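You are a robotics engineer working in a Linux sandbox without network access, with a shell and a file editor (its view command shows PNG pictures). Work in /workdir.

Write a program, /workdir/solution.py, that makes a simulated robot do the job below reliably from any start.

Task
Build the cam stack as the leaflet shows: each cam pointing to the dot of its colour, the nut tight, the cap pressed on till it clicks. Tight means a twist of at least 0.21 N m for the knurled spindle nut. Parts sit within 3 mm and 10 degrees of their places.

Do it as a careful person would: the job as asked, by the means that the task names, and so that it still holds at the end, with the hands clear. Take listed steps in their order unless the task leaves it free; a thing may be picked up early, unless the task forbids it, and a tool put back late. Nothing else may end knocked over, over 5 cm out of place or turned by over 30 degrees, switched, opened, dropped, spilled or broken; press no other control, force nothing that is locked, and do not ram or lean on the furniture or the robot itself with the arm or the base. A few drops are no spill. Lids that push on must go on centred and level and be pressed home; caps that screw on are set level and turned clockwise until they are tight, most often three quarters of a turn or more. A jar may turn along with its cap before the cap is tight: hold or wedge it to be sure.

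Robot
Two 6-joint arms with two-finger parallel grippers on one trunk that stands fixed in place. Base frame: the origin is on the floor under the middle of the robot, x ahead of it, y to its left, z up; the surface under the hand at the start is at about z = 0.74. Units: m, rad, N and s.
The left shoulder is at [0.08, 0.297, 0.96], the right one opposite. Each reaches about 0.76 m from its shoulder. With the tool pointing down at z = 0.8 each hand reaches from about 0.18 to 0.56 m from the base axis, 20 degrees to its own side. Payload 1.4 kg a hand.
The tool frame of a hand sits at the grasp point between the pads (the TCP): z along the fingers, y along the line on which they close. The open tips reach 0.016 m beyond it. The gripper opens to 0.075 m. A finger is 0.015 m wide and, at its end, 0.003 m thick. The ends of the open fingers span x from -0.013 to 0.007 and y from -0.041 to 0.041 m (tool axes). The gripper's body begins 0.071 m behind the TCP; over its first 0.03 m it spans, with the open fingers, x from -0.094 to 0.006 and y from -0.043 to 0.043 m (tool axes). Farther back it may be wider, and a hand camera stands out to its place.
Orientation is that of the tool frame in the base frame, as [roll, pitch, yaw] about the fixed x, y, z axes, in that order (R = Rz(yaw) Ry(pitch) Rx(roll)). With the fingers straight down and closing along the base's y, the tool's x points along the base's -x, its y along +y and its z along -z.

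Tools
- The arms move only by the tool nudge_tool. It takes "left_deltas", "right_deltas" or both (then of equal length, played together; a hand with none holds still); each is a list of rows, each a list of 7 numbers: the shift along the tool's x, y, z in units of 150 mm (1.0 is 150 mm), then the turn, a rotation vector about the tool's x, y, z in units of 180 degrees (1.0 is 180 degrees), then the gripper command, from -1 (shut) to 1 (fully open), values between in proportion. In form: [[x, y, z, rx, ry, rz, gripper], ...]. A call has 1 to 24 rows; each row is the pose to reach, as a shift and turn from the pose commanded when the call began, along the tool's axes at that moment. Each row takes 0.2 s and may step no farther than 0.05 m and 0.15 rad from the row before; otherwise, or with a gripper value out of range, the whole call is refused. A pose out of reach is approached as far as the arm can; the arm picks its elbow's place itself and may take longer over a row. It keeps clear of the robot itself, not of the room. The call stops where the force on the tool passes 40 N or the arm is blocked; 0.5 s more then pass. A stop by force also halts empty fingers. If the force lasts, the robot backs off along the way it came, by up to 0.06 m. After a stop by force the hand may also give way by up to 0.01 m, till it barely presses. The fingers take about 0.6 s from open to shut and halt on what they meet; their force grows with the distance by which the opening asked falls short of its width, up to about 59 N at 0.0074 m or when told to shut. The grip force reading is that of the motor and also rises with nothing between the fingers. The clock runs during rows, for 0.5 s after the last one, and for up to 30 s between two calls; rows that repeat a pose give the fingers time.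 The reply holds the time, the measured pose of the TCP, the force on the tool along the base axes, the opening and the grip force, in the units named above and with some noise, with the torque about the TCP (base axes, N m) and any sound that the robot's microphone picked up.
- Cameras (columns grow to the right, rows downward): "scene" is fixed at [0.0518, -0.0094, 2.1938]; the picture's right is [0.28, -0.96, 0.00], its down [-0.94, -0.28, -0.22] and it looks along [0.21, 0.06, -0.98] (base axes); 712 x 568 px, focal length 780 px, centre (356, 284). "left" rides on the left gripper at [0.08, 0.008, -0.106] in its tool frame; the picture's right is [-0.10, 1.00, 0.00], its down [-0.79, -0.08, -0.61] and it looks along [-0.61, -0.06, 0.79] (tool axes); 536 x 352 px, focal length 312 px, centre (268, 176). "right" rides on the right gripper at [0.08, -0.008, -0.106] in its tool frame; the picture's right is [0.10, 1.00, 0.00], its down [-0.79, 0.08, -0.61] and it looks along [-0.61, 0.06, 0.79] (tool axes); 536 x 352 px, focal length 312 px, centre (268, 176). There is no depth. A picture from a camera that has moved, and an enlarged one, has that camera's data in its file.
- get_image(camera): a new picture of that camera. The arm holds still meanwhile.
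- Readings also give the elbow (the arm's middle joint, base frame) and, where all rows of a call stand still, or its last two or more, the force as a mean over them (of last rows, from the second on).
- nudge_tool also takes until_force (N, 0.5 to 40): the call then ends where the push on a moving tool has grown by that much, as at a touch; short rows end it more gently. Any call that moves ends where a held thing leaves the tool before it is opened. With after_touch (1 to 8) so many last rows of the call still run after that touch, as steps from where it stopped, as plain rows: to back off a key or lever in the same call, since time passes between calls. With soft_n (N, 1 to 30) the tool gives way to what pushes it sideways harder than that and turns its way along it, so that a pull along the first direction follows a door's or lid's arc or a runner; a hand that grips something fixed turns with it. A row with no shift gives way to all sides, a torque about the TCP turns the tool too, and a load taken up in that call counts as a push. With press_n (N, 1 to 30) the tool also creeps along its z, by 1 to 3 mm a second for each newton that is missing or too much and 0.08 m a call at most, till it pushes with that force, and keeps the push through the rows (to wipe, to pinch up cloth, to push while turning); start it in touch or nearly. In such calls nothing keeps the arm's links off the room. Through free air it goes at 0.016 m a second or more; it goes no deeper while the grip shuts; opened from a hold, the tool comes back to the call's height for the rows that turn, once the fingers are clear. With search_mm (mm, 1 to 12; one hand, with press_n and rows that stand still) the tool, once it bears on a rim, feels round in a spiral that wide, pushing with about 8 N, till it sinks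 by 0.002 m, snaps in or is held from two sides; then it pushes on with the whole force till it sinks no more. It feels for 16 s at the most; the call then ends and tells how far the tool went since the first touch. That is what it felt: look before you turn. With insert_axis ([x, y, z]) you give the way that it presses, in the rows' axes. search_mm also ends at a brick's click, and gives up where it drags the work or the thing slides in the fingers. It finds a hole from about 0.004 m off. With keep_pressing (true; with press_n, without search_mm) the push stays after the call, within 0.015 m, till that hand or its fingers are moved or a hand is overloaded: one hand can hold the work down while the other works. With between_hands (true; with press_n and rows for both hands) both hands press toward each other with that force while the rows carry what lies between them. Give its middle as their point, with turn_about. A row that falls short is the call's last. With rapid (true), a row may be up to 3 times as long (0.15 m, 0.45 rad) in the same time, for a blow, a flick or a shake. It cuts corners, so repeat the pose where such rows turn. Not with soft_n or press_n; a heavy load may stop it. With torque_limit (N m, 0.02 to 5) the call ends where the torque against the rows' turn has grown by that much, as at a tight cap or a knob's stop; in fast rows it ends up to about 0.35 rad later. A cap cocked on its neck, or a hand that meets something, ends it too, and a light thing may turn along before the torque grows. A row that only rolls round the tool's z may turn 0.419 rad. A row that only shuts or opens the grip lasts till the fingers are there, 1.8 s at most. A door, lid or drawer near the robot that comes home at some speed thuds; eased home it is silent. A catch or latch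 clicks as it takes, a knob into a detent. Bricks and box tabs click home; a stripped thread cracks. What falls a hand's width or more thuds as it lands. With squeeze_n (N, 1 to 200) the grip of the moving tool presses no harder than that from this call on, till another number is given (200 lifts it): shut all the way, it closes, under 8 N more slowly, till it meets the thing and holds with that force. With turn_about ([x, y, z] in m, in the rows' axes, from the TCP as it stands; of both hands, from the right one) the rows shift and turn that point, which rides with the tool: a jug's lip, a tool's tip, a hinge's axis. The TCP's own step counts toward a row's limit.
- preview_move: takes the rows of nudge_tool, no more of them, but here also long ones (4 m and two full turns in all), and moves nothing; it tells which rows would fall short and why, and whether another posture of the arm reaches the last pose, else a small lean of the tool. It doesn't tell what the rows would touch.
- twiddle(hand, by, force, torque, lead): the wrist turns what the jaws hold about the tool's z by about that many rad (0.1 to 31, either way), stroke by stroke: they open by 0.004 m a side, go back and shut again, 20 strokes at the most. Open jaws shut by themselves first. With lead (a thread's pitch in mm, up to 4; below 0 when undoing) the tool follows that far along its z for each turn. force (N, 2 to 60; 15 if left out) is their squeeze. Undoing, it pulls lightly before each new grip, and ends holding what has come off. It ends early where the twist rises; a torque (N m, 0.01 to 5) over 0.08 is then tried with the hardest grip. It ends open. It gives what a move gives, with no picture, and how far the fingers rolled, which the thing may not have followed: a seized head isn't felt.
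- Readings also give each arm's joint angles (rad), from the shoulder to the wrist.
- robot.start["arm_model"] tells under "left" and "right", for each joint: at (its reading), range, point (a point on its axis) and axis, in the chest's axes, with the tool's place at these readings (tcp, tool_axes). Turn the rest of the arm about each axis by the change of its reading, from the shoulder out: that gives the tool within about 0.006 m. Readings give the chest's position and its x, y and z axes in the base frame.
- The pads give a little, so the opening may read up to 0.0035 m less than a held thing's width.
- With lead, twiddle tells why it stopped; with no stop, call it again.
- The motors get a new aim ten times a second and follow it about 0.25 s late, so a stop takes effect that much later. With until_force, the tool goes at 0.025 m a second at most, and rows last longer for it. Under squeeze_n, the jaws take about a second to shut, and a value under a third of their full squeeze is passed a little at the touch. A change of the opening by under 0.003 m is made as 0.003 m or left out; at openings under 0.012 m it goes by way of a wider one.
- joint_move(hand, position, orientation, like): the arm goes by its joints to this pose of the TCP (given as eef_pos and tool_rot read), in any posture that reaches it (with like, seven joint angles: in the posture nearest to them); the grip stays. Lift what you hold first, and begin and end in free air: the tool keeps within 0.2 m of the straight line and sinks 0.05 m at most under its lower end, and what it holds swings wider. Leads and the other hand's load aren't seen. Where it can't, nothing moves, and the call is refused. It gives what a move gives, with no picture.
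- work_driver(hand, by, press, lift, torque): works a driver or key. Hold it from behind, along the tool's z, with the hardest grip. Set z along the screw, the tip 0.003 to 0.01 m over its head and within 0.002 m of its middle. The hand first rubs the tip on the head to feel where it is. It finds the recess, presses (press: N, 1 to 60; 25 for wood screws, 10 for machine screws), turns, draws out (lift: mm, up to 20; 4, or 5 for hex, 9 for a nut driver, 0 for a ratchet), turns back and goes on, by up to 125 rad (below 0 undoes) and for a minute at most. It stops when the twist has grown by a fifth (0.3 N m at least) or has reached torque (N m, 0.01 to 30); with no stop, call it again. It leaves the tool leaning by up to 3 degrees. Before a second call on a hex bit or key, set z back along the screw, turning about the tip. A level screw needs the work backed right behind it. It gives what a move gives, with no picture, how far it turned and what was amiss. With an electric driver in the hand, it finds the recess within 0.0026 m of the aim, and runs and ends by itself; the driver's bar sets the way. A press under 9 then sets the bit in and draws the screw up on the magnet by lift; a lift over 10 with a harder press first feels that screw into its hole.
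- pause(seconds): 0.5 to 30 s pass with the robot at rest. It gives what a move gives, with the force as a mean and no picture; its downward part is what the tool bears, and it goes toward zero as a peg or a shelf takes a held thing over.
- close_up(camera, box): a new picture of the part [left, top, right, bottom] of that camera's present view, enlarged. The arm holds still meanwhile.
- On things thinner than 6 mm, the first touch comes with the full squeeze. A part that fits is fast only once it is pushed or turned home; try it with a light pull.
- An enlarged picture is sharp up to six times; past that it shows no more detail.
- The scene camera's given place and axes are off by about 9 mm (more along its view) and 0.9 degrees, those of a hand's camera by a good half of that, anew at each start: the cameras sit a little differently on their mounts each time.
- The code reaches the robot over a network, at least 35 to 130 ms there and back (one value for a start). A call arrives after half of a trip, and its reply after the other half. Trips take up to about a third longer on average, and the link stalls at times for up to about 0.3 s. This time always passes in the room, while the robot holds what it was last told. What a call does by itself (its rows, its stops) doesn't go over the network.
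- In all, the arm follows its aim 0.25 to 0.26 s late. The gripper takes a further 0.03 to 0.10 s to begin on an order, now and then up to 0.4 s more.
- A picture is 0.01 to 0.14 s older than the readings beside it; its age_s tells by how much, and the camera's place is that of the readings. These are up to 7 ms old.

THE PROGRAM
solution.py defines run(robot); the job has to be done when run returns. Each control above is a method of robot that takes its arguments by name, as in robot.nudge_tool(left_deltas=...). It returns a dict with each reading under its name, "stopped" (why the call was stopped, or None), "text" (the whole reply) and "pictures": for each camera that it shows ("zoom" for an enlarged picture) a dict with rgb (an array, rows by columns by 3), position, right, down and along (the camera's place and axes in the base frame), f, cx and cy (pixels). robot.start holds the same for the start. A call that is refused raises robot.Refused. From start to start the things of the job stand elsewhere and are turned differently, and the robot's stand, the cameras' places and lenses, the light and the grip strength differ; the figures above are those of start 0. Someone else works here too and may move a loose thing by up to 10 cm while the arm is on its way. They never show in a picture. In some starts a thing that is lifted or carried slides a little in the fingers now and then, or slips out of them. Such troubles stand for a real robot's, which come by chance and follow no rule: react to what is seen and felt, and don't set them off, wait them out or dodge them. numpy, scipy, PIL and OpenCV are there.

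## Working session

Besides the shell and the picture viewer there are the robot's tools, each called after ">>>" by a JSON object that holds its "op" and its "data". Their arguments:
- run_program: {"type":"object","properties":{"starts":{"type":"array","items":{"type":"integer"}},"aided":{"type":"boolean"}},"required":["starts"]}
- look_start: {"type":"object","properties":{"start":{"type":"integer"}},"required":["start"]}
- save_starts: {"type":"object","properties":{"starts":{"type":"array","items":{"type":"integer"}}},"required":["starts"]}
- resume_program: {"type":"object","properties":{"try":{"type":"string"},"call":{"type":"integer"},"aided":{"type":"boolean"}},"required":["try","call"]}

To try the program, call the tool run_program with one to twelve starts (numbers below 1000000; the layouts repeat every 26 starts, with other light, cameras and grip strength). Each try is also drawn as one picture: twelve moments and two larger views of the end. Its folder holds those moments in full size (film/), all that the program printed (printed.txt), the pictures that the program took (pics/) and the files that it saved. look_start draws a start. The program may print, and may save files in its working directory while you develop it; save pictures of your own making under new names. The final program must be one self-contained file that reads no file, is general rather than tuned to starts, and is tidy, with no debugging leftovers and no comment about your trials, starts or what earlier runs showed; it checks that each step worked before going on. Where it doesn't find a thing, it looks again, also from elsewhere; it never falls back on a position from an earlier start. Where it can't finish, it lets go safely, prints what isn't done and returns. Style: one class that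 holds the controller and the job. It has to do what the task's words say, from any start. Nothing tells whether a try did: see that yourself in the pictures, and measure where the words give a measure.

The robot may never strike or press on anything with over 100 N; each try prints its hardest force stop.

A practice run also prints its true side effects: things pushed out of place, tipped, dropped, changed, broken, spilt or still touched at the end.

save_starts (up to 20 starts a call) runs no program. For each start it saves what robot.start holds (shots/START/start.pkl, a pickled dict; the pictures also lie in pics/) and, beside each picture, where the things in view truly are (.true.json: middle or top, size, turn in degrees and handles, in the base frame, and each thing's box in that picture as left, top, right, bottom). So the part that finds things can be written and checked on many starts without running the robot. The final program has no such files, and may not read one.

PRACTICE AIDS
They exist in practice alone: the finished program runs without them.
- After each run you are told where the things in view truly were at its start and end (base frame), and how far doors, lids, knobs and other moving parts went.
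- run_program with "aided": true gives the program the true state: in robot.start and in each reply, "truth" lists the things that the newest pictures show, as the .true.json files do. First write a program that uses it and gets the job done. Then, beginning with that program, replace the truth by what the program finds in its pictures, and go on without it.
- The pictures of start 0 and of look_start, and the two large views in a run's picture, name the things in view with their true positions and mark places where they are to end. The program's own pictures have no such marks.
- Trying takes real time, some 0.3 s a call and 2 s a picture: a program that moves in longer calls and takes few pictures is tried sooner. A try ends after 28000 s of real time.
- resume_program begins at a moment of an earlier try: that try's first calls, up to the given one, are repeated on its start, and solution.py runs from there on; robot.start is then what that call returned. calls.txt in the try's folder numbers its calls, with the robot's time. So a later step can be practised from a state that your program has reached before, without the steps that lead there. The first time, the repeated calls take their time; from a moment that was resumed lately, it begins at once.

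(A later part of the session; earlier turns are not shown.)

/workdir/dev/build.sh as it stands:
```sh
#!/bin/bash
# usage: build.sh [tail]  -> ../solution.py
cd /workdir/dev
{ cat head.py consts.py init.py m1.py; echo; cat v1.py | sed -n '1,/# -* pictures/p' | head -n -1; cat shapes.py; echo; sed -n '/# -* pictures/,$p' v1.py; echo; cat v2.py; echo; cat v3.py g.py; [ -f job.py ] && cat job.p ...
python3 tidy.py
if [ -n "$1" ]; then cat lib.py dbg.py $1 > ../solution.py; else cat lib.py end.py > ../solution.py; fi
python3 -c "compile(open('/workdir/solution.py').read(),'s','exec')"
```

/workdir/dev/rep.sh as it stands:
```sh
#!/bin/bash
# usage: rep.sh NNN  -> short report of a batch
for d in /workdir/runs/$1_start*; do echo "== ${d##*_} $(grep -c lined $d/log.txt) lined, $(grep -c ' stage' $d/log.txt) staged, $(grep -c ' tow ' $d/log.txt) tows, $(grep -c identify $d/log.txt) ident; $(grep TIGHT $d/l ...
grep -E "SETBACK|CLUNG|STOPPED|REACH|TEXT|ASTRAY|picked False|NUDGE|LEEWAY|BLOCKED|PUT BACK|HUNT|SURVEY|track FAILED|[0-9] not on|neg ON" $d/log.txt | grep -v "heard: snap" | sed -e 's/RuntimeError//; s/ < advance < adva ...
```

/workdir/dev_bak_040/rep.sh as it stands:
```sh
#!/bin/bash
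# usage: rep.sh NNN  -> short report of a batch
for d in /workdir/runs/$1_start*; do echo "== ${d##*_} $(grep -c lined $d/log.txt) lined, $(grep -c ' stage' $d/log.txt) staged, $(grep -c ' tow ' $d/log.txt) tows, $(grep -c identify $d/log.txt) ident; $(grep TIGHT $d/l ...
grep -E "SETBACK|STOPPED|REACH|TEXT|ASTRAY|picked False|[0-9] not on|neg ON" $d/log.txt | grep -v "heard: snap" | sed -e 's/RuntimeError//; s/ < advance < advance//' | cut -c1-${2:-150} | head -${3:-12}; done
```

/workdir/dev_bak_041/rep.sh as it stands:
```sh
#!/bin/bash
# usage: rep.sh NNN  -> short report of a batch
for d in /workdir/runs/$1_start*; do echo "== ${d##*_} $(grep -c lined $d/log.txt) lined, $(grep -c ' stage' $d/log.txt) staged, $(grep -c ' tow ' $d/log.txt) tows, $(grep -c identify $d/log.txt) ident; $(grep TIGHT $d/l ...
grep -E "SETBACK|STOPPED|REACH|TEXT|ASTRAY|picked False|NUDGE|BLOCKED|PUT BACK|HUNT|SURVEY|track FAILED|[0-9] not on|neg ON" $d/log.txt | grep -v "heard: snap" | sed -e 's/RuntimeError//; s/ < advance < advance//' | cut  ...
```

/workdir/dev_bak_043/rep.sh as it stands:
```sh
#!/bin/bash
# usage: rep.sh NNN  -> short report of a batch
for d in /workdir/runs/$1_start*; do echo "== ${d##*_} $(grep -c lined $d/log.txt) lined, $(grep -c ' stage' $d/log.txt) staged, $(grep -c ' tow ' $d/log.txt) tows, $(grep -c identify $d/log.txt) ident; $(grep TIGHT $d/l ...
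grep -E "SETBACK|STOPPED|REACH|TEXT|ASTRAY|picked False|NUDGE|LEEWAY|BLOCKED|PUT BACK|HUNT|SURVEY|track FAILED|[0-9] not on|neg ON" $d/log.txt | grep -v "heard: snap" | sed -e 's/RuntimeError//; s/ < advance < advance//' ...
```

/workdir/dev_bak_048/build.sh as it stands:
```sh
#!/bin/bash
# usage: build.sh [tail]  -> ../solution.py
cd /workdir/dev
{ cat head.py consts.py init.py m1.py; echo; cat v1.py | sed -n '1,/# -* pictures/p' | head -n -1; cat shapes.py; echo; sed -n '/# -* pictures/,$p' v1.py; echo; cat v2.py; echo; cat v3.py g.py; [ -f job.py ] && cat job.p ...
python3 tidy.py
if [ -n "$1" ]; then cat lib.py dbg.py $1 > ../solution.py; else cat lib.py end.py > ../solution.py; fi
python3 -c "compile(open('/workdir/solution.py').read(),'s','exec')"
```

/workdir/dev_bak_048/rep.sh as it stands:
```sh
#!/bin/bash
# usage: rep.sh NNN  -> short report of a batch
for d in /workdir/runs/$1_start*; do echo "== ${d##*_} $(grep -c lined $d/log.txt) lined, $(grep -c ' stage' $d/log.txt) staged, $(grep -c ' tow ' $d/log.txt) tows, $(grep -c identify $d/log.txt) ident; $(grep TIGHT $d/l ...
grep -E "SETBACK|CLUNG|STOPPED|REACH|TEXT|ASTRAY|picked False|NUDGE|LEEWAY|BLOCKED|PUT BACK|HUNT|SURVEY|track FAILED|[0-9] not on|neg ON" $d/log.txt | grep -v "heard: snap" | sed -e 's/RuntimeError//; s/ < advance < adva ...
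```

>>> {"op": "run_program", "data": {"starts": [193,225,232,209,218,219,233,251,258,182,184,187]}}

```text
start 193: the program ran to its end; ended at 1308 s after 728 calls; force stops 0; side effects: none; picture: runs/050_start193/film.png
truly, at the start (base frame, m): spindle stand middle [0.599, -0.031, 0.826], turned -20.0 degrees; red cam middle [0.619, 0.414, 0.762], turned -166.0 degrees; brass spacer ring middle [0.506, -0.185, 0.762], turned -94.0 degrees; white cam middle [0.423, 0.147, 0.744], turned 83.0 degrees; brass spacer ring middle [0.409, -0.386, 0.752], turned -100.0 degrees; green cam middle [0.572, 0.304, 0.762], turned -162.0 degrees; brass spacer ring middle [0.513, -0.421, 0.752], turned 175.0 degrees; yellow cam middle [0.645, 0.294, 0.762], turned -64.0 degrees; brass spacer ring middle [0.67, -0.166, 0.744], turned 92.0 degrees; blue cam middle [0.617, 0.482, 0.755], turned 0.0 degrees; brass spacer ring middle [0.471, -0.242, 0.762], turned 139.0 degrees; orange cam middle [0.487, 0.243, 0.744], turned -68.0 degrees; bronze bearing sleeve middle [0.449, -0.433, 0.747], turned -2.0 degrees; knurled spindle nut middle [0.572, -0.32, 0.765], turned -98.0 degrees; black spindle cap middle [0.465, -0.302, 0.769], turned 151.0 degrees; black parts board middle [0.537, -0.283, 0.749], turned -98.0 degrees
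truly, at the end (base frame, m): spindle stand middle [0.412, 0.013, 0.826], turned -59.0 degrees; red cam middle [0.409, 0.007, 0.768], turned -119.0 degrees; white cam middle [0.418, 0.013, 0.786], turned 1.0 degrees; green cam middle [0.408, 0.019, 0.804], turned 121.0 degrees; yellow cam middle [0.415, 0.008, 0.822], turned -61.0 degrees; blue cam middle [0.405, 0.013, 0.84], turned 178.0 degrees; orange cam middle [0.415, 0.018, 0.858], turned 55.0 degrees; bronze bearing sleeve middle [0.412, 0.013, 0.885], turned 111.0 degrees; knurled spindle nut middle [0.412, 0.013, 0.87], turned -114.0 degrees; black spindle cap middle [0.412, 0.013, 0.907], turned -170.0 degrees; black parts board middle [0.537, -0.283, 0.749], turned -98.0 degrees; black parts board middle [0.595, 0.331, 0.749], turned -78.0 degrees
The cam stack is built.
stacked 14 real 2110

start 225: the program ran to its end; ended at 1349 s after 732 calls; force stops 0; side effects: none; picture: runs/050_start225/film.png
truly, at the start (base frame, m): spindle stand middle [0.413, 0.085, 0.826], turned 123.0 degrees; red cam middle [0.508, 0.406, 0.762], turned 70.0 degrees; brass spacer ring middle [0.418, -0.069, 0.762], turned -89.0 degrees; white cam middle [0.338, 0.429, 0.744], turned 53.0 degrees; brass spacer ring middle [0.495, -0.36, 0.744], turned -49.0 degrees; green cam middle [0.327, 0.359, 0.744], turned 82.0 degrees; brass spacer ring middle [0.453, -0.331, 0.744], turned 4.0 degrees; yellow cam middle [0.512, 0.316, 0.762], turned 19.0 degrees; brass spacer ring middle [0.582, -0.059, 0.744], turned 29.0 degrees; blue cam middle [0.513, 0.547, 0.752], turned 155.0 degrees; brass spacer ring middle [0.46, -0.253, 0.762], turned -52.0 degrees; orange cam middle [0.424, 0.347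, 0.762], turned 119.0 degrees; bronze bearing sleeve middle [0.394, -0.137, 0.765], turned 175.0 degrees; knurled spindle nut middle [0.496, -0.197, 0.765], turned -93.0 degrees; black spindle cap middle [0.359, -0.263, 0.769], turned -46.0 degrees; black parts board middle [0.46, 0.4, 0.749], turned -90.0 degrees
truly, at the end (base frame, m): spindle stand middle [0.36, 0.05, 0.826], turned 114.0 degrees; red cam middle [0.364, 0.056, 0.768], turned 54.0 degrees; white cam middle [0.353, 0.051, 0.786], turned 174.0 degrees; green cam middle [0.363, 0.045, 0.804], turned -66.0 degrees; yellow cam middle [0.358, 0.056, 0.822], turned 113.0 degrees; blue cam middle [0.366, 0.049, 0.84], turned -9.0 degrees; orange cam middle [0.356, 0.045, 0.858], turned -131.0 degrees; bronze bearing sleeve middle [0.36, 0.05, 0.885], turned 148.0 degrees; knurled spindle nut middle [0.36, 0.05, 0.87], turned -171.0 degrees; black spindle cap middle [0.36, 0.05, 0.907], turned -4.0 degrees; black parts board middle [0.46, 0.4, 0.749], turned -90.0 degrees; black parts board middle [0.458, -0.164, 0.749], turned -93.0 degrees
The cam stack is built.
stacked 14 real 2082

start 232: the program ran to its end; ended at 1215 s after 703 calls; force stops 0; side effects: none; picture: runs/050_start232/film.png
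truly, at the start (base frame, m): spindle stand middle [0.481, 0.033, 0.826], turned -8.0 degrees; red cam middle [0.558, 0.306, 0.762], turned 69.0 degrees; brass spacer ring middle [0.403, -0.213, 0.744], turned -11.0 degrees; white cam middle [0.449, 0.15, 0.744], turned -11.0 degrees; brass spacer ring middle [0.388, -0.323, 0.744], turned 121.0 degrees; green cam middle [0.373, 0.213, 0.744], turned 170.0 degrees; brass spacer ring middle [0.488, -0.397, 0.752], turned -2.0 degrees; yellow cam middle [0.562, 0.216, 0.762], turned 19.0 degrees; brass spacer ring middle [0.615, -0.157, 0.762], turned 172.0 degrees; blue cam middle [0.558, 0.441, 0.756], turned 129.0 degrees; brass spacer ring middle [0.575, -0.407, 0.752], turned 13.0 degrees; orange cam middle [0.435, 0.385, 0.762], turned 6.0 degrees; bronze bearing sleeve middle [0.421, -0.376, 0.765], turned 47.0 degrees; knurled spindle nut middle [0.555, -0.293, 0.765], turned -92.0 degrees; black spindle cap middle [0.471, -0.448, 0.751], turned 35.0 degrees; black parts board middle [0.516, -0.26, 0.749], turned -92.0 degrees
truly, at the end (base frame, m): spindle stand middle [0.356, 0.006, 0.826], turned -21.0 degrees; red cam middle [0.357, -0.001, 0.768], turned -82.0 degrees; brass spacer ring middle [0.356, 0.006, 0.777], turned 26.0 degrees; white cam middle [0.361, 0.01, 0.786], turned 38.0 degrees; brass spacer ring middle [0.356, 0.006, 0.813], turned 126.0 degrees; green cam middle [0.35, 0.008, 0.804], turned 159.0 degrees; brass spacer ring middle [0.356, 0.006, 0.831], turned 169.0 degrees; yellow cam middle [0.362, 0.003, 0.822], turned -21.0 degrees; brass spacer ring middle [0.356, 0.006, 0.795], turned -129.0 degrees; blue cam middle [0.35, 0.002, 0.84], turned -144.0 degrees; brass spacer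 ring middle [0.355, 0.006, 0.849], turned 55.0 degrees; orange cam middle [0.355, 0.012, 0.858], turned 95.0 degrees; bronze bearing sleeve middle [0.356, 0.006, 0.885], turned 76.0 degrees; knurled spindle nut middle [0.356, 0.006, 0.87], turned -45.0 degrees; black spindle cap middle [0.356, 0.006, 0.907], turned 87.0 degrees; black parts board middle [0.516, -0.26, 0.749], turned -92.0 degrees
The cam stack is built.
stacked 14 real 1839

start 209: the program ran to its end; ended at 1172 s after 662 calls; force stops 0; side effects: none; picture: runs/050_start209/film.png
truly, at the start (base frame, m): spindle stand middle [0.573, 0.028, 0.826], turned 112.0 degrees; red cam middle [0.549, 0.348, 0.762], turned -11.0 degrees; brass spacer ring middle [0.481, -0.15, 0.744], turned 80.0 degrees; white cam middle [0.443, 0.113, 0.744], turned 157.0 degrees; brass spacer ring middle [0.433, -0.432, 0.752], turned -8.0 degrees; green cam middle [0.37, 0.173, 0.744], turned -139.0 degrees; brass spacer ring middle [0.569, -0.276, 0.762], turned 157.0 degrees; yellow cam middle [0.542, 0.17, 0.762], turned -13.0 degrees; brass spacer ring middle [0.547, -0.151, 0.744], turned -113.0 degrees; blue cam middle [0.404, 0.398, 0.754], turned 163.0 degrees; brass spacer ring middle [0.416, -0.307, 0.752], turned 90.0 degrees; orange cam middle [0.421, 0.322, 0.762], turned 1.0 degrees; bronze bearing sleeve middle [0.373, -0.42, 0.747], turned 160.0 degrees; knurled spindle nut middle [0.565, -0.329, 0.765], turned -93.0 degrees; black spindle cap middle [0.522, -0.499, 0.751], turned -51.0 degrees; black parts board middle [0.501, 0.258, 0.749], turned -91.0 degrees
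truly, at the end (base frame, m): spindle stand middle [0.364, -0.001, 0.826], turned 105.0 degrees; red cam middle [0.369, 0.003, 0.768], turned 45.0 degrees; brass spacer ring middle [0.364, -0.001, 0.777], turned -8.0 degrees; white cam middle [0.358, 0.0, 0.786], turned 166.0 degrees; green cam middle [0.366, -0.008, 0.804], turned -75.0 degrees; yellow cam middle [0.363, 0.005, 0.822], turned 103.0 degrees; brass spacer ring middle [0.364, -0.002, 0.795], turned 149.0 degrees; blue cam middle [0.371, -0.003, 0.84], turned -18.0 degrees; orange cam middle [0.359, -0.006, 0.858], turned -140.0 degrees; bronze bearing sleeve middle [0.365, -0.002, 0.885], turned -129.0 degrees; knurled spindle nut middle [0.364, -0.001, 0.87], turned -77.0 degrees; black spindle cap middle [0.364, -0.001, 0.907], turned 18.0 degrees; black parts board middle [0.528, -0.296, 0.749], turned -93.0 degrees; black parts board middle [0.501, 0.258, 0.749], turned -91.0 degrees
The cam stack is built.
stacked 14 real 1914

start 218: the program ran to its end; ended at 1127 s after 634 calls; force stops 0; side effects: none; picture: runs/050_start218/film.png
truly, at the start (base frame, m): spindle stand middle [0.548, -0.084, 0.826], turned -68.0 degrees; red cam middle [0.558, 0.256, 0.762], turned 70.0 degrees; brass spacer ring middle [0.508, -0.268, 0.762], turned -1.0 degrees; white cam middle [0.413, 0.112, 0.755], turned -170.0 degrees; brass spacer ring middle [0.495, -0.482, 0.752], turned -171.0 degrees; green cam middle [0.485, 0.202, 0.762], turned -149.0 degrees; brass spacer ring middle [0.493, -0.406, 0.762], turned 84.0 degrees; yellow cam middle [0.562, 0.166, 0.762], turned 19.0 degrees; brass spacer ring middle [0.581, -0.267, 0.762], turned 170.0 degrees; blue cam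 middle [0.561, 0.34, 0.762], turned 44.0 degrees; brass spacer ring middle [0.423, -0.336, 0.762], turned -3.0 degrees; orange cam middle [0.387, 0.276, 0.744], turned -94.0 degrees; bronze bearing sleeve middle [0.369, -0.347, 0.747], turned 9.0 degrees; knurled spindle nut middle [0.544, -0.372, 0.765], turned -93.0 degrees; black spindle cap middle [0.426, -0.425, 0.769], turned 59.0 degrees; black parts board middle [0.51, 0.25, 0.749], turned -90.0 degrees
truly, at the end (base frame, m): spindle stand middle [0.369, -0.003, 0.826], turned -76.0 degrees; red cam middle [0.365, -0.008, 0.768], turned -136.0 degrees; white cam middle [0.375, -0.005, 0.786], turned -16.0 degrees; green cam middle [0.368, 0.003, 0.804], turned 103.0 degrees; yellow cam middle [0.371, -0.01, 0.822], turned -79.0 degrees; blue cam middle [0.363, -0.001, 0.84], turned 160.0 degrees; orange cam middle [0.374, 0.001, 0.858], turned 38.0 degrees; bronze bearing sleeve middle [0.369, -0.004, 0.885], turned 133.0 degrees; knurled spindle nut middle [0.369, -0.003, 0.87], turned -124.0 degrees; black spindle cap middle [0.369, -0.003, 0.907], turned 122.0 degrees; black parts board middle [0.505, -0.339, 0.749], turned -93.0 degrees; black parts board middle [0.51, 0.25, 0.749], turned -90.0 degrees
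The cam stack is built.
stacked 14 real 1746

start 219: the program ran to its end; ended at 1288 s after 738 calls; force stops 0; side effects: none; picture: runs/050_start219/film.png
truly, at the start (base frame, m): spindle stand middle [0.599, -0.031, 0.826], turned -20.0 degrees; red cam middle [0.619, 0.414, 0.762], turned -166.0 degrees; brass spacer ring middle [0.506, -0.185, 0.762], turned -94.0 degrees; white cam middle [0.423, 0.147, 0.744], turned 83.0 degrees; brass spacer ring middle [0.409, -0.386, 0.752], turned -100.0 degrees; green cam middle [0.572, 0.304, 0.762], turned -162.0 degrees; brass spacer ring middle [0.513, -0.421, 0.752], turned 175.0 degrees; yellow cam middle [0.645, 0.294, 0.762], turned -64.0 degrees; brass spacer ring middle [0.67, -0.166, 0.744], turned 92.0 degrees; blue cam middle [0.617, 0.482, 0.755], turned 0.0 degrees; brass spacer ring middle [0.471, -0.242, 0.762], turned 139.0 degrees; orange cam middle [0.487, 0.243, 0.744], turned -68.0 degrees; bronze bearing sleeve middle [0.449, -0.433, 0.747], turned -2.0 degrees; knurled spindle nut middle [0.572, -0.32, 0.765], turned -98.0 degrees; black spindle cap middle [0.465, -0.302, 0.769], turned 151.0 degrees; black parts board middle [0.537, -0.283, 0.749], turned -98.0 degrees
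truly, at the end (base frame, m): spindle stand middle [0.408, 0.014, 0.826], turned -34.0 degrees; red cam middle [0.407, 0.007, 0.768], turned -95.0 degrees; white cam middle [0.414, 0.017, 0.786], turned 26.0 degrees; green cam middle [0.402, 0.017, 0.804], turned 145.0 degrees; yellow cam middle [0.413, 0.01, 0.822], turned -37.0 degrees; blue cam middle [0.402, 0.011, 0.84], turned -157.0 degrees; orange cam middle [0.409, 0.02, 0.858], turned 80.0 degrees; bronze bearing sleeve middle [0.407, 0.014, 0.885], turned 124.0 degrees; knurled spindle nut middle [0.408, 0.014, 0.87], turned 177.0 degrees; black spindle cap middle [0.408, 0.014, 0.907], turned -168.0 degrees; black parts board middle [0.536, -0.283, 0.749], turned -98.0 degrees; black parts board middle [0.595, 0.331, 0.749], turned -78.0 degrees
The cam stack is built.
stacked 14 real 2067

start 233: the program ran to its end; ended at 1321 s after 724 calls; force stops 0; side effects: none; picture: runs/050_start233/film.png
truly, at the start (base frame, m): spindle stand middle [0.509, -0.022, 0.826], turned 19.0 degrees; red cam middle [0.551, 0.265, 0.762], turned 67.0 degrees; brass spacer ring middle [0.409, -0.218, 0.762], turned 102.0 degrees; white cam middle [0.371, 0.281, 0.744], turned 25.0 degrees; brass spacer ring middle [0.326, -0.391, 0.744], turned -168.0 degrees; green cam middle [0.415, 0.203, 0.762], turned 158.0 degrees; brass spacer ring middle [0.375, -0.257, 0.762], turned -169.0 degrees; yellow cam middle [0.551, 0.175, 0.762], turned 16.0 degrees; brass spacer ring middle [0.529, -0.163, 0.752], turned -7.0 degrees; blue cam middle [0.558, 0.349, 0.762], turned 41.0 degrees; brass spacer ring middle [0.529, -0.474, 0.744], turned -32.0 degrees; orange cam middle [0.446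, 0.11, 0.744], turned 8.0 degrees; bronze bearing sleeve middle [0.361, -0.336, 0.765], turned 124.0 degrees; knurled spindle nut middle [0.494, -0.329, 0.765], turned -100.0 degrees; black spindle cap middle [0.445, -0.38, 0.769], turned 71.0 degrees; black parts board middle [0.459, -0.292, 0.749], turned -100.0 degrees
truly, at the end (base frame, m): spindle stand middle [0.375, -0.008, 0.826], turned -13.0 degrees; red cam middle [0.377, -0.015, 0.768], turned -73.0 degrees; white cam middle [0.379, -0.004, 0.786], turned 47.0 degrees; green cam middle [0.368, -0.007, 0.804], turned 167.0 degrees; yellow cam middle [0.381, -0.01, 0.822], turned -13.0 degrees; blue cam middle [0.37, -0.013, 0.84], turned -135.0 degrees; brass spacer ring middle [0.375, -0.008, 0.849], turned -45.0 degrees; orange cam middle [0.373, -0.002, 0.858], turned 103.0 degrees; bronze bearing sleeve middle [0.375, -0.008, 0.885], turned 161.0 degrees; knurled spindle nut middle [0.375, -0.008, 0.87], turned 2.0 degrees; black spindle cap middle [0.375, -0.008, 0.907], turned 131.0 degrees; black parts board middle [0.459, -0.292, 0.749], turned -99.0 degrees; black parts board middle [0.503, 0.261, 0.749], turned -93.0 degrees
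Setback: the right arm was stopped on its way.
Setback: the nut is not on the spindle.
The cam stack is built.
stacked 14 real 2003

start 251: the program ran to its end; ended at 1178 s after 668 calls; force stops 0; side effects: none; picture: runs/050_start251/film.png
truly, at the start (base frame, m): spindle stand middle [0.413, 0.085, 0.826], turned 123.0 degrees; red cam middle [0.508, 0.406, 0.762], turned 70.0 degrees; brass spacer ring middle [0.418, -0.069, 0.762], turned -89.0 degrees; white cam middle [0.338, 0.429, 0.744], turned 53.0 degrees; brass spacer ring middle [0.495, -0.36, 0.744], turned -49.0 degrees; green cam middle [0.327, 0.359, 0.744], turned 82.0 degrees; brass spacer ring middle [0.453, -0.331, 0.744], turned 4.0 degrees; yellow cam middle [0.512, 0.316, 0.762], turned 19.0 degrees; brass spacer ring middle [0.582, -0.059, 0.744], turned 29.0 degrees; blue cam middle [0.513, 0.547, 0.752], turned 155.0 degrees; brass spacer ring middle [0.46, -0.253, 0.762], turned -52.0 degrees; orange cam middle [0.424, 0.347, 0.762], turned 119.0 degrees; bronze bearing sleeve middle [0.394, -0.137, 0.765], turned 175.0 degrees; knurled spindle nut middle [0.496, -0.197, 0.765], turned -93.0 degrees; black spindle cap middle [0.359, -0.263, 0.769], turned -46.0 degrees; black parts board middle [0.46, 0.4, 0.749], turned -90.0 degrees
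truly, at the end (base frame, m): spindle stand middle [0.358, 0.048, 0.826], turned 120.0 degrees; red cam middle [0.361, 0.054, 0.768], turned 60.0 degrees; white cam middle [0.351, 0.048, 0.786], turned 180.0 degrees; green cam middle [0.361, 0.042, 0.804], turned -61.0 degrees; yellow cam middle [0.355, 0.054, 0.822], turned 118.0 degrees; blue cam middle [0.365, 0.048, 0.84], turned -3.0 degrees; orange cam middle [0.354, 0.043, 0.858], turned -126.0 degrees; bronze bearing sleeve middle [0.358, 0.048, 0.885], turned -179.0 degrees; knurled spindle nut middle [0.358, 0.048, 0.87], turned -56.0 degrees; black spindle cap middle [0.358, 0.048, 0.907], turned -6.0 degrees; black parts board middle [0.46, 0.4, 0.749], turned -90.0 degrees; black parts board middle [0.458, -0.164, 0.749], turned -93.0 degrees
The cam stack is built.
stacked 14 real 1819

start 258: the program ran to its end; ended at 1301 s after 750 calls; force stops 0; side effects: none; picture: runs/050_start258/film.png
truly, at the start (base frame, m): spindle stand middle [0.481, 0.033, 0.826], turned -8.0 degrees; red cam middle [0.558, 0.306, 0.762], turned 69.0 degrees; brass spacer ring middle [0.403, -0.213, 0.744], turned -11.0 degrees; white cam middle [0.449, 0.15, 0.744], turned -11.0 degrees; brass spacer ring middle [0.388, -0.323, 0.744], turned 121.0 degrees; green cam middle [0.373, 0.213, 0.744], turned 170.0 degrees; brass spacer ring middle [0.488, -0.397, 0.752], turned -2.0 degrees; yellow cam middle [0.562, 0.216, 0.762], turned 19.0 degrees; brass spacer ring middle [0.615, -0.157, 0.762], turned 172.0 degrees; blue cam middle [0.558, 0.441, 0.756], turned 129.0 degrees; brass spacer ring middle [0.575, -0.407, 0.752], turned 13.0 degrees; orange cam middle [0.435, 0.385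, 0.762], turned 6.0 degrees; bronze bearing sleeve middle [0.421, -0.376, 0.765], turned 47.0 degrees; knurled spindle nut middle [0.555, -0.293, 0.765], turned -92.0 degrees; black spindle cap middle [0.471, -0.448, 0.751], turned 35.0 degrees; black parts board middle [0.516, -0.26, 0.749], turned -92.0 degrees
truly, at the end (base frame, m): spindle stand middle [0.355, 0.007, 0.826], turned -24.0 degrees; red cam middle [0.355, 0.001, 0.768], turned -85.0 degrees; white cam middle [0.36, 0.011, 0.786], turned 36.0 degrees; green cam middle [0.349, 0.01, 0.804], turned 156.0 degrees; yellow cam middle [0.361, 0.005, 0.822], turned -24.0 degrees; blue cam middle [0.349, 0.004, 0.84], turned -146.0 degrees; orange cam middle [0.355, 0.014, 0.858], turned 90.0 degrees; bronze bearing sleeve middle [0.355, 0.008, 0.885], turned 19.0 degrees; knurled spindle nut middle [0.355, 0.007, 0.87], turned -88.0 degrees; black spindle cap middle [0.355, 0.007, 0.907], turned 102.0 degrees; black parts board middle [0.516, -0.26, 0.749], turned -92.0 degrees; black parts board middle [0.51, 0.3, 0.749], turned -90.0 degrees
The cam stack is built.
stacked 14 real 2021

start 182: the program ran to its end; ended at 1182 s after 662 calls; force stops 0; side effects: none; picture: runs/050_start182/film.png
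truly, at the start (base frame, m): spindle stand middle [0.532, 0.128, 0.826], turned -39.0 degrees; red cam middle [0.519, 0.431, 0.762], turned -90.0 degrees; brass spacer ring middle [0.368, -0.114, 0.762], turned 31.0 degrees; white cam middle [0.343, 0.338, 0.744], turned 44.0 degrees; brass spacer ring middle [0.426, -0.152, 0.762], turned 98.0 degrees; green cam middle [0.368, 0.223, 0.744], turned 9.0 degrees; brass spacer ring middle [0.334, -0.204, 0.762], turned 134.0 degrees; yellow cam middle [0.53, 0.257, 0.755], turned -175.0 degrees; brass spacer ring middle [0.467, -0.022, 0.744], turned -74.0 degrees; blue cam middle [0.487, 0.541, 0.755], turned -110.0 degrees; brass spacer ring middle [0.334, -0.314, 0.744], turned -176.0 degrees; orange cam middle [0.323, 0.446, 0.744], turned 97.0 degrees; bronze bearing sleeve middle [0.489, -0.248, 0.765], turned 55.0 degrees; knurled spindle nut middle [0.467, -0.206, 0.765], turned -92.0 degrees; black spindle cap middle [0.39, -0.32, 0.751], turned 126.0 degrees; black parts board middle [0.47, 0.392, 0.749], turned -85.0 degrees
truly, at the end (base frame, m): spindle stand middle [0.366, 0.046, 0.826], turned -61.0 degrees; red cam middle [0.363, 0.04, 0.768], turned -121.0 degrees; white cam middle [0.373, 0.046, 0.786], turned -1.0 degrees; green cam middle [0.363, 0.052, 0.804], turned 119.0 degrees; yellow cam middle [0.369, 0.04, 0.822], turned -61.0 degrees; blue cam middle [0.36, 0.046, 0.84], turned 176.0 degrees; orange cam middle [0.37, 0.051, 0.858], turned 54.0 degrees; bronze bearing sleeve middle [0.366, 0.046, 0.885], turned -174.0 degrees; knurled spindle nut middle [0.366, 0.046, 0.87], turned -110.0 degrees; black spindle cap middle [0.366, 0.046, 0.907], turned -146.0 degrees; black parts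 board middle [0.47, 0.392, 0.749], turned -85.0 degrees; black parts board middle [0.428, -0.174, 0.749], turned -92.0 degrees; duster middle [0.621, -0.434, 0.757], its own corners [[0.685, -0.503, 0.741], [0.721, -0.427, 0.749], [0.531, -0.388, 0.741], [0.56, -0.526, 0.741]], 27% lying open
The cam stack is built.
stacked 14 real 1924

start 184: the program ran to its end; ended at 1095 s after 617 calls; force stops 0; side effects: none; picture: runs/050_start184/film.png
truly, at the start (base frame, m): spindle stand middle [0.522, -0.063, 0.826], turned 38.0 degrees; red cam middle [0.557, 0.272, 0.762], turned 67.0 degrees; brass spacer ring middle [0.484, -0.288, 0.762], turned -171.0 degrees; white cam middle [0.408, 0.18, 0.762], turned -167.0 degrees; green cam middle [0.394, 0.367, 0.752], turned -113.0 degrees; brass spacer ring middle [0.326, -0.293, 0.744], turned 130.0 degrees; yellow cam middle [0.557, 0.182, 0.762], turned 16.0 degrees; brass spacer ring middle [0.485, -0.192, 0.744], turned 10.0 degrees; blue cam middle [0.518, 0.417, 0.754], turned -54.0 degrees; brass spacer ring middle [0.41, -0.294, 0.762], turned 114.0 degrees; orange cam middle [0.485, 0.231, 0.762], turned 113.0 degrees; bronze bearing sleeve middle [0.492, -0.48, 0.747], turned 55.0 degrees; knurled spindle nut middle [0.475, -0.366, 0.765], turned -95.0 degrees; black spindle cap middle [0.416, -0.35, 0.769], turned 81.0 degrees; black parts board middle [0.438, -0.331, 0.749], turned -95.0 degrees; black parts board middle [0.508, 0.268, 0.749], turned -92.0 degrees
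truly, at the end (base frame, m): spindle stand middle [0.355, 0.014, 0.826], turned 31.0 degrees; red cam middle [0.36, 0.011, 0.768], turned -29.0 degrees; brass spacer ring middle [0.355, 0.014, 0.831], turned 166.0 degrees; white cam middle [0.355, 0.02, 0.786], turned 94.0 degrees; brass spacer ring middle [0.355, 0.014, 0.849], turned -37.0 degrees; green cam middle [0.35, 0.01, 0.804], turned -149.0 degrees; brass spacer ring middle [0.355, 0.014, 0.795], turned 179.0 degrees; yellow cam middle [0.361, 0.017, 0.822], turned 30.0 degrees; brass spacer ring middle [0.355, 0.014, 0.777], turned -38.0 degrees; blue cam middle [0.355, 0.007, 0.84], turned -92.0 degrees; brass spacer ring middle [0.355, 0.014, 0.813], turned 120.0 degrees; orange cam middle [0.35, 0.017, 0.858], turned 146.0 degrees; bronze bearing sleeve middle [0.355, 0.014, 0.885], turned -156.0 degrees; knurled spindle nut middle [0.355, 0.014, 0.87], turned -88.0 degrees; black spindle cap middle [0.355, 0.014, 0.907], turned 117.0 degrees; black parts board middle [0.438, -0.331, 0.749], turned -95.0 degrees
The cam stack is built.
stacked 14 real 1767

start 187: the program ran to its end; ended at 1161 s after 628 calls; force stops 0; side effects: none; picture: runs/050_start187/film.png
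truly, at the start (base frame, m): spindle stand middle [0.437, 0.07, 0.826], turned -87.0 degrees; red cam middle [0.506, 0.337, 0.762], turned 65.0 degrees; brass spacer ring middle [0.441, -0.167, 0.762], turned -45.0 degrees; white cam middle [0.384, 0.19, 0.754], turned 81.0 degrees; brass spacer ring middle [0.366, -0.342, 0.762], turned -118.0 degrees; green cam middle [0.418, 0.472, 0.76], turned -142.0 degrees; brass spacer ring middle [0.338, -0.174, 0.744], turned 148.0 degrees; yellow cam middle [0.498, 0.207, 0.762], turned 177.0 degrees; brass spacer ring middle [0.589, -0.093, 0.744], turned 90.0 degrees; blue cam middle [0.514, 0.421, 0.762], turned 40.0 degrees; brass spacer ring middle [0.433, -0.264, 0.762], turned -101.0 degrees; orange cam middle [0.37, 0.336, 0.762], turned 145.0 degrees; bronze bearing sleeve middle [0.328, -0.257, 0.747], turned -87.0 degrees; knurled spindle nut middle [0.495, -0.247, 0.765], turned -90.0 degrees; black spindle cap middle [0.478, -0.408, 0.751], turned 24.0 degrees; black parts board middle [0.457, 0.335, 0.749], turned -94.0 degrees
truly, at the end (base frame, m): spindle stand middle [0.374, 0.015, 0.826], turned -98.0 degrees; red cam middle [0.368, 0.012, 0.768], turned -158.0 degrees; brass spacer ring middle [0.374, 0.015, 0.777], turned -13.0 degrees; white cam middle [0.379, 0.011, 0.786], turned -38.0 degrees; brass spacer ring middle [0.374, 0.015, 0.849], turned -136.0 degrees; green cam middle [0.375, 0.021, 0.804], turned 82.0 degrees; brass spacer ring middle [0.374, 0.015, 0.795], turned -170.0 degrees; yellow cam middle [0.373, 0.008, 0.822], turned -100.0 degrees; brass spacer ring middle [0.374, 0.015, 0.813], turned 103.0 degrees; blue cam middle [0.369, 0.019, 0.84], turned 138.0 degrees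; brass spacer ring middle [0.374, 0.015, 0.831], turned -71.0 degrees; orange cam middle [0.38, 0.017, 0.858], turned 15.0 degrees; bronze bearing sleeve middle [0.374, 0.015, 0.885], turned -87.0 degrees; knurled spindle nut middle [0.374, 0.015, 0.87], turned -150.0 degrees; black spindle cap middle [0.374, 0.015, 0.907], turned 92.0 degrees; black parts board middle [0.457, 0.335, 0.749], turned -94.0 degrees
The cam stack is built.
stacked 14 real 1815
```

```bash
cd /workdir/dev && ./rep.sh 050 125 9
```

```text
== start182 26 lined, 2 staged, 1 tows, 22 ident; TIGHTENED 0.33 idle 0.10 left lean 3 
== start184 26 lined, 0 staged, 1 tows, 16 ident; TIGHTENED 0.34 idle 0.10 right lean 3 
== start187 25 lined, 1 staged, 1 tows, 16 ident; TIGHTENED 0.36 idle 0.11 left lean 3 
== start193 25 lined, 3 staged, 1 tows, 22 ident; TIGHTENED 0.34 idle 0.12 left lean 6 
 443  NUDGE cam left cost 0.3 tilt -0 [480.9 245.8 744.5] [-36.9  -9.8   0.1]
 637    track FAILED
== start209 25 lined, 2 staged, 1 tows, 20 ident; TIGHTENED 0.33 idle 0.11 right lean 3 
 124  NUDGE cam left cost 0.7 tilt -0 [452.  100.4 744.5] [-12.  -36.4   0. ]
 144   CLUNG 11 [442.1  68.5 767.5]
== start218 25 lined, 1 staged, 1 tows, 18 ident; TIGHTENED 0.34 idle 0.10 left lean 3 
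 404  NUDGE cam left cost 0.4 tilt -0 [374.  292.7 744.5] [-38.   -8.7   0. ]
== start219 28 lined, 3 staged, 1 tows, 22 ident; TIGHTENED 0.38 idle 0.11 left lean 6 
 270   BLOCKED [0.8 0.8 13.3|-0.1 -0.8 0.0]
 271  picked False width 48.0 
 444  NUDGE cam left cost 0.4 tilt -0 [482.5 246.9 744.5] [-38.5   5.1   0.1]
== start225 27 lined, 2 staged, 1 tows, 22 ident; TIGHTENED 0.34 idle 0.09 left lean 3 
 183  picked False width 36.0 
 370 HUNT blue
 376 SURVEY
 428  NUDGE cam left cost 1.2 tilt 15 [521.2 546.5 753.8] [ -9.2  37.5 -10.2]
== start232 25 lined, 3 staged, 1 tows, 28 ident; TIGHTENED 0.35 idle 0.11 right lean 3 
 125  NUDGE cam left cost 0.5 tilt -0 [460.3 131.8 744.5] [-12.3 -35.8   0.1]
 174  picked False width 35.7 
 360  NUDGE cam left cost 1.7 tilt 30 [592.8 415.7 758.9] [-12.8  36.3 -15.4]
== start233 25 lined, 4 staged, 1 tows, 23 ident; TIGHTENED 0.33 idle 0.11 right lean 3 
  STOPPED 446 stopped in row 7 (right hand): the held thing left the tool; the commanded pose is now the measured one
  TEXT 446 heard: thud
 446   ASTRAY 17 [-39.1   0.8   4.2 -10.3   0.7  -2.7] ['time: 776.3', "right joints allow a turn about the tool's z of: [2.0
 446 SETBACK ('the right arm was stopped on its way') travel < place < place < deliver
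 457 not on spindle nut 0.09 [-0.1 0.3 6.0|0.2 0.0 -0.0]
 460 not on spindle nut 0.11 [-0.3 0.2 5.6|0.1 -0.2 0.0]
 463 not on spindle nut 0.07 [-0.0 -0.1 -0.0|0.1 -0.0 0.1]
 467 SETBACK ('the nut is not on the spindle') check_step
== start251 25 lined, 2 staged, 1 tows, 19 ident; TIGHTENED 0.32 idle 0.09 left lean 0 
 367  NUDGE cam left cost 1.1 tilt 15 [523.8 543.1 753.7] [-11.8  36.9 -10.1]
== start258 25 lined, 4 staged, 1 tows, 29 ident; TIGHTENED 0.44 idle 0.10 right lean 3 
  97  picked False width 35.9 
 136  NUDGE cam left cost 0.5 tilt -0 [461.1 130.2 744.5] [ -5.1 -38.2   0.1]
 341  NUDGE cam left cost 2.3 tilt 30 [595.8 413.6 758.5] [ -3.8  38.4 -14.9]
 364  NUDGE cam left cost 2.8 tilt 30 [599.5 417.  756.5] [-15.5  35.  -14.4]
 392  picked False width 20.9 
```

```bash
cd /workdir/runs && grep -vE "learn" 050_start233/log.txt | awk '($1>=425 && $1<=500) || $1 ~ /STOPPED|TEXT/' | cut -c1-170 | head -50; echo; grep -vE "learn" 050_start209/log.txt | awk '($1>=118 && $1<=160)' | cut -c1-150 | head -20; grep -vE "learn" 050_start225/log.txt | awk '($1>=360 && $1<=440)' | cut -c1-150 | head -20
```

```text
 425   slid to 131.0 [-0.3 0.2 -1.6|-0.0 0.3 -0.1] F 1.6
 426    refit cam 0.58 [0.0 -0.1 -0.3|0.4 0.1 -0.1]
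 426   lined 1 [0.4 0.2 -0.7|0.2 0.3 -0.3]
 427   slid to 117.0 [-0.8 0.9 0.3|-0.2 0.1 0.3] F 3.9
 428   slid to 119.1 [0.7 -0.9 -0.6|-0.1 0.1 -0.1] F -3.6
 434 ON SPINDLE orange 0.76 [0.6 0.7 -1.7|-0.3 0.1 -0.3]
 434 DONE orange t 756
 434 neg not on spindle nut 0.08 [0.1 -0.0 -0.3|-0.3 0.3 -0.0]
 436   identify cam 0.21 ring 0.27 sleeve 0.26 nut 0.62 cap 0.00 [ 9.3 -9.4 -0.4] tilt 1
 437  pick nut right  cost 0.7 tilt 12 span 32 elbow 1.57 [ 486.6 -332.2  765.5]
 439    refit nut 0.65 [0.4 2.1 -0.7|-0.8 0.4 0.0]
 442   eased [0.5 -0.1 -0.0|0.1 -0.3 0.1]
 442   centred [0.6 -0.1 -0.0|0.1 -0.3 0.1]
 443   shut 30.7 pad [ 487.7 -329.4  767. ] F [0.7, -0.7, 4.2]
 443   gripped [ 1.8 -0.7 12.2]
 445    refit nut 0.74 [0.9 -0.4 -1.2|-0.7 0.1 2.2]
 445  picked True width 30.7 [ 1.2 -0.4 13.5]
 445  place nut right slant 13 [ 1.2 -0.4 13.5]
  STOPPED 446 stopped in row 7 (right hand): the held thing left the tool; the commanded pose is now the measured one
  TEXT 446 heard: thud
 446   ASTRAY 17 [-39.1   0.8   4.2 -10.3   0.7  -2.7] ['time: 776.3', "right joints allow a turn about the tool's z of: [2.094, -2.094]", 'heard: thud', 'stopped in row 
 446 SETBACK RuntimeError('the right arm was stopped on its way') travel < place < place < deliver < advance < advance
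 457 not on spindle nut 0.09 [-0.1 0.3 6.0|0.2 0.0 -0.0]
 460 not on spindle nut 0.11 [-0.3 0.2 5.6|0.1 -0.2 0.0]
 463 not on spindle nut 0.07 [-0.0 -0.1 -0.0|0.1 -0.0 0.1]
 467 SETBACK RuntimeError('the nut is not on the spindle') check_step < advance < advance
 474   identify cam 0.14 ring 0.32 sleeve 0.49 nut 0.68 cap 0.00 [-0.6 -1.2  0.1] tilt 91
 476   identify cam 0.28 ring 0.36 sleeve 0.39 nut 0.71 cap 0.00 [1.2 4.3 0. ] tilt 91
 477  pick nut right  cost 10.2 tilt 35 span 32 elbow 0.96 [ 568.3 -341.   755.8]
 479    refit nut 0.66 [-0.5 0.1 -1.8|-0.5 0.4 0.3]
 482   eased [-0.4 0.4 -1.2|-0.2 0.2 0.1]
 484   centred [-0.3 -0.6 0.6|0.4 -0.1 0.1]
 485   shut 31.0 pad [ 572.  -339.8  759.9] F [5.9, -3.1, 0.2]
 485   gripped [ 7.1  0.1 11.5]
 487    refit nut 0.68 [0.6 -0.2 0.9|0.0 0.1 -0.1]
 487  picked True width 31.0 [ 6.2 -0.3 10.9]
 487  stage
 496   identify cam 0.35 ring 0.41 sleeve 0.65 nut 0.58 cap 0.01 [-0.6  5.9 -5.9] tilt 98
 497  pick nut right  cost 4.8 tilt -38 span 32 elbow 1.21 [ 351.7 -496.8  755.7]
 499    refit nut 0.47 [1.4 0.7 2.8|1.2 2.6 0.8]
  TEXT 715 heard: snap

 120 ON SPINDLE ring 0.80 [0.0 -0.1 -0.3|-0.0 -0.0 -0.1]
 120 DONE ring t 204
 120 neg not on spindle white 0.15 [-0.1 -0.1 10.1|-0.1 0.1 -0.6]
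 123   identify cam 0.53 ring 0.25 sleeve 0.24 nut 0.30 cap 0.24 [ 0.4 -1.8 -1.1] tilt 2
 124  NUDGE cam left cost 0.7 tilt -0 [452.  100.4 744.5] [-12.  -36.4   0. ]
 126    refit cam 0.73 [0.1 1.3 0.6|0.6 -0.4 1.7]
 127   shut 0.0 pad [453.1 101.3 768.9] F [0.5, 0.0, 2.7]
 131   eased [-0.4 -0.4 5.9|0.2 -0.1 0.2]
 136   shut 0.0 pad [441.   68.4 756.7] F [1.2, -1.2, -0.2]
 139   shut 5.9 pad [441.6  68.8 762.5] F [1.8, -1.3, -0.8]
 142   shut 6.2 pad [441.5  69.3 766.2] F [1.1, -1.5, 0.9]
 144   CLUNG 11 [442.1  68.5 767.5]
 147   identify cam 0.19 ring 0.20 sleeve 0.21 nut 0.11 cap 0.23 [ -8.1 -17.6   8.2] tilt 11
 153   identify cam 0.72 ring 0.20 sleeve 0.24 nut 0.30 cap 0.25 [ 0.  -4.6 -1.7] tilt 2
 154  pick cam left  cost 1.8 tilt 8 span 36 elbow 1.72 [379.8  87.4 744.5]
 156    refit cam 0.78 [-0.3 -0.7 -0.8|0.3 0.4 0.9]
 158   eased [1.2 0.0 0.9|-0.2 -0.0 0.1]
 160   centred [-0.1 0.9 0.0|-0.4 0.3 0.3]
 360   slid to 131.0 [-0.8 -0.6 -0.7|0.2 0.0 -0.2] F 1.7
 361    refit ring 0.68 [-0.1 -0.1 0.1|-0.2 0.2 0.1]
 362   lined 2 [0.0 0.3 1.0|0.3 -0.1 0.2]
 363   slid to 117.0 [-0.1 0.2 3.7|0.3 -0.3 0.0] F 2.6
 364   slid to 99.2 [-0.4 1.3 3.0|0.3 -0.0 0.1] F 2.5
 370 ON SPINDLE ring 0.78 [0.2 -0.3 -0.4|-0.0 0.1 0.1]
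 370 DONE ring t 657
 370 neg not on spindle blue 0.11 [0.1 -0.0 -0.2|0.3 0.3 0.5]
 370 HUNT blue
 372   identify cam 0.15 ring 0.14 sleeve 0.15 nut 0.15 cap 0.18 [22.1  4.1  1.9] tilt 120
 376 SURVEY
 425   identify cam 0.51 ring 0.00 sleeve 0.00 nut 0.00 cap 0.00 [ 2.3  6.2 -2.7] tilt 34
 427   identify cam 0.56 ring 0.00 sleeve 0.00 nut 0.00 cap 0.00 [ 2.8 -3.1  0. ] tilt 34
 428  NUDGE cam left cost 1.2 tilt 15 [521.2 546.5 753.8] [ -9.2  37.5 -10.2]
 430    refit cam 0.77 [-1.3 -0.4 -0.4|0.2 -0.9 0.3]
 431   shut 0.0 pad [516.1 544.7 781.5] F [1.5, 1.5, 1.0]
 434   eased [0.2 -0.6 1.0|0.0 -0.1 0.2]
 438   unhooked 2 [511.6 587.6 759.4]
```

```bash
cd /workdir/dev && cp -r /workdir/dev /workdir/dev_bak_050 && ./build.sh && python3 lint.py; wc ../solution.py; awk 'length>130' ../solution.py | wc -l; grep -nE "open\(|pickle|truth|log\(|dbg|debug|TODO|start [0-9]|import " ../solution.py; sed -n 1,135p ../solution.py
```

```text
unused ['__init__']
uncalled ['__init__']
undefined attrs set()
2156 130 0 63
  2155  14520 119817 ../solution.py
0
2:import itertools
3:from types import SimpleNamespace as Record
5:import cv2
6:import numpy as np
7:from scipy.optimize import linear_sum_assignment
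8:from scipy.spatial.transform import Rotation
901:        level = np.log(colours + 8)
916:                like = 0.5 * np.log(view.smooth.min(axis=2) + 8) - 1.9
"""Builds the cam stack: six cams with spacer rings between them, then the nut, the sleeve and the cap."""
import itertools
from types import SimpleNamespace as Record

import cv2
import numpy as np
from scipy.optimize import linear_sum_assignment
from scipy.spatial.transform import Rotation

MM = 0.001
DEG = np.pi / 180
UP = np.array([0.0, 0.0, 1.0])
DOWN = np.diag([-1.0, 1.0, -1.0])


def unit(v):
    return v / np.maximum(np.linalg.norm(v, axis=-1, keepdims=True), 1e-12)


def wrap(angle):
    return (angle + np.pi) % (2 * np.pi) - np.pi


def spin(vector):
    return cv2.Rodrigues(np.asarray(vector, float))[0]


def spin_of(matrix):
    return Rotation.from_matrix(matrix).as_rotvec()


def rot_x(a):
    return np.array([[1, 0, 0], [0, np.cos(a), -np.sin(a)], [0, np.sin(a), np.cos(a)]])


def rot_y(a):
    return np.array([[np.cos(a), 0, np.sin(a)], [0, 1, 0], [-np.sin(a), 0, np.cos(a)]])


def rot_z(a):
    return np.array([[np.cos(a), -np.sin(a), 0], [np.sin(a), np.cos(a), 0], [0, 0, 1]])


def frame(position=(0, 0, 0), rotation=np.eye(3)):
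    pose = np.eye(4)
    pose[:3, :3], pose[:3, 3] = rotation, position
    return pose


def inverse(pose):
    return frame(-pose[:3, :3].T @ pose[:3, 3], pose[:3, :3].T)


def apply(pose, points):
    return np.asarray(points) @ pose[:3, :3].T + pose[:3, 3]


def moved(pose, step):
    """The pose shifted by step[:3] and turned about its own origin by step[3:], both in outer axes."""
    return frame(pose[:3, 3] + step[:3], spin(step[3:]) @ pose[:3, :3])


def gap(target, pose):
    """The step that moved() needs to bring pose to target."""
    return np.r_[target[:3, 3] - pose[:3, 3], spin_of(target[:3, :3] @ pose[:3, :3].T)]


def angle_between(a, b):
    return np.arccos(np.clip(unit(a) @ unit(b), -1, 1))


def turn_onto(a, b):
    """The least rotation that turns direction a onto direction b."""
    axis = np.cross(a, b)
    if np.linalg.norm(axis) < 1e-9:
        axis = np.cross(a, [0.6, 0.48, 0.64])
    return spin(unit(axis) * angle_between(a, b))


def aimed(azimuth, tilt, roll=0.0):
    """The tool pointing down, its fingers tilted out toward the azimuth and then rolled to the side."""
    return rot_z(azimuth) @ rot_y(-tilt) @ rot_x(roll) @ DOWN


def raised(pose, height):
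    return frame(pose[:3, 3] + height * UP, pose[:3, :3])


def heading(vector):
    return np.arctan2(vector[1], vector[0])


def certainty(*spreads):
    """The inverse covariance of independent errors with these spreads."""
    return np.diag(np.array(spreads) ** -2)


# The arm: links in m, and how far friction holds each joint behind its aim, in rad.
SHOULDER = np.array([0.06, 0.3, 0.96])
TURRET = np.array([0.02, 0.0, 0.0])
UPPER_ARM = np.array([0.0, 0.0, 0.264])
FOREARM = np.array([0.245, 0.0, 0.06])
WRIST = np.array([0.0, 0.0, -0.074])
HAND = np.array([0.044, 0.0, 0.1663])
STRAIGHT_ELBOW = 0.42
DEAD_BAND = np.array([8, 21, 15, 14, 9.5, 12]) * 1e-3
LEAST_STEP = np.array([3, 5, 5, 5, 3, 4]) * 1e-3
SCATTER = np.array([2, 3, 3, 2.5, 2, 2]) * 1e-3
STIFFNESS = np.array([80, 80, 80, 10, 10, 10])
PLAY = 0.003

# The robot's own body, with a margin: its trunk, its shoulders and its mast, as (pose, half sizes).
BODY = [(frame(), (0.182, 0.49, 0.88)), (frame([0.06, 0.3, 0]), (0.08, 1.01)), (frame([0.06, -0.3, 0]), (0.08, 1.01)),
        (frame([-0.05, 0, 0]), (0.06, 3))]

# Travel: how far each joint moves the hand, ways to raise it, its resting place, and where it looks (reach, bearing).
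LEVERS = np.array([0.45, 0.45, 0.35, 0.25, 0.18, 0.1])
LIFTS = np.array([[0, -back, fold, pitch, 0, 0] for back, fold, pitch in (
    (0, 0, 0), (0.2, 0, 0), (0.45, 0, 0), (0.25, 0, 0.25), (0.5, 0, 0.3), (0.6, 0.3, 0.1), (1.0, 0.4, 0.1), (0.1, -0.25, 0.2))])
REST = np.array([0.24, 0.44, 0.99])
SCAN = ((0.22, 25), (0.34, 20), (0.45, 15), (0.56, 10), (0.58, -20), (0.47, -25), (0.36, -32), (0.25, -35))

# The gripper, in tool axes: a finger's outline as the hand camera sees it, its cross-sections in mm
# (z, back edge, thickness), and the middle of its tip.
OPEN = 0.075
FINGER = np.array([[7.2, 18.5, -39], [7.2, 13.1, -26], [7.2, 7.6, -13], [7.2, 5.3, -1], [7, 2.7, 14.3], [5.7, 2.1, 16.3],
                   [5.7, 0.3, 16.3], [-4.3, 0.3, 16.3], [-13.3, 0.3, 7], [-19.5, 0.3, -1], [-26.1, 0.3, -13],
                   [-33.9, 0.3, -26]]) * MM
FIN = ((15, -5.6, 2.5), (12, -8.5, 3), (9, -11.4, 3.6), (5.5, -14.8, 4.2), (1.5, -18.6, 5), (-3.5, -23.2, 5.8),
       (-9, -28, 7), (-16, -34, 9), (-25, -42, 12.5), (-36, -58, 17), (-48, -92, 21))
PAD = np.array([0.001, 0.0, 0.0108])
TIP = np.array([0.0007, 0.0, 0.0163])

# The kit: heights on the stand above its foot, its dots counter-clockwise, and the leaflet's order.
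TABLE = 0.74
```

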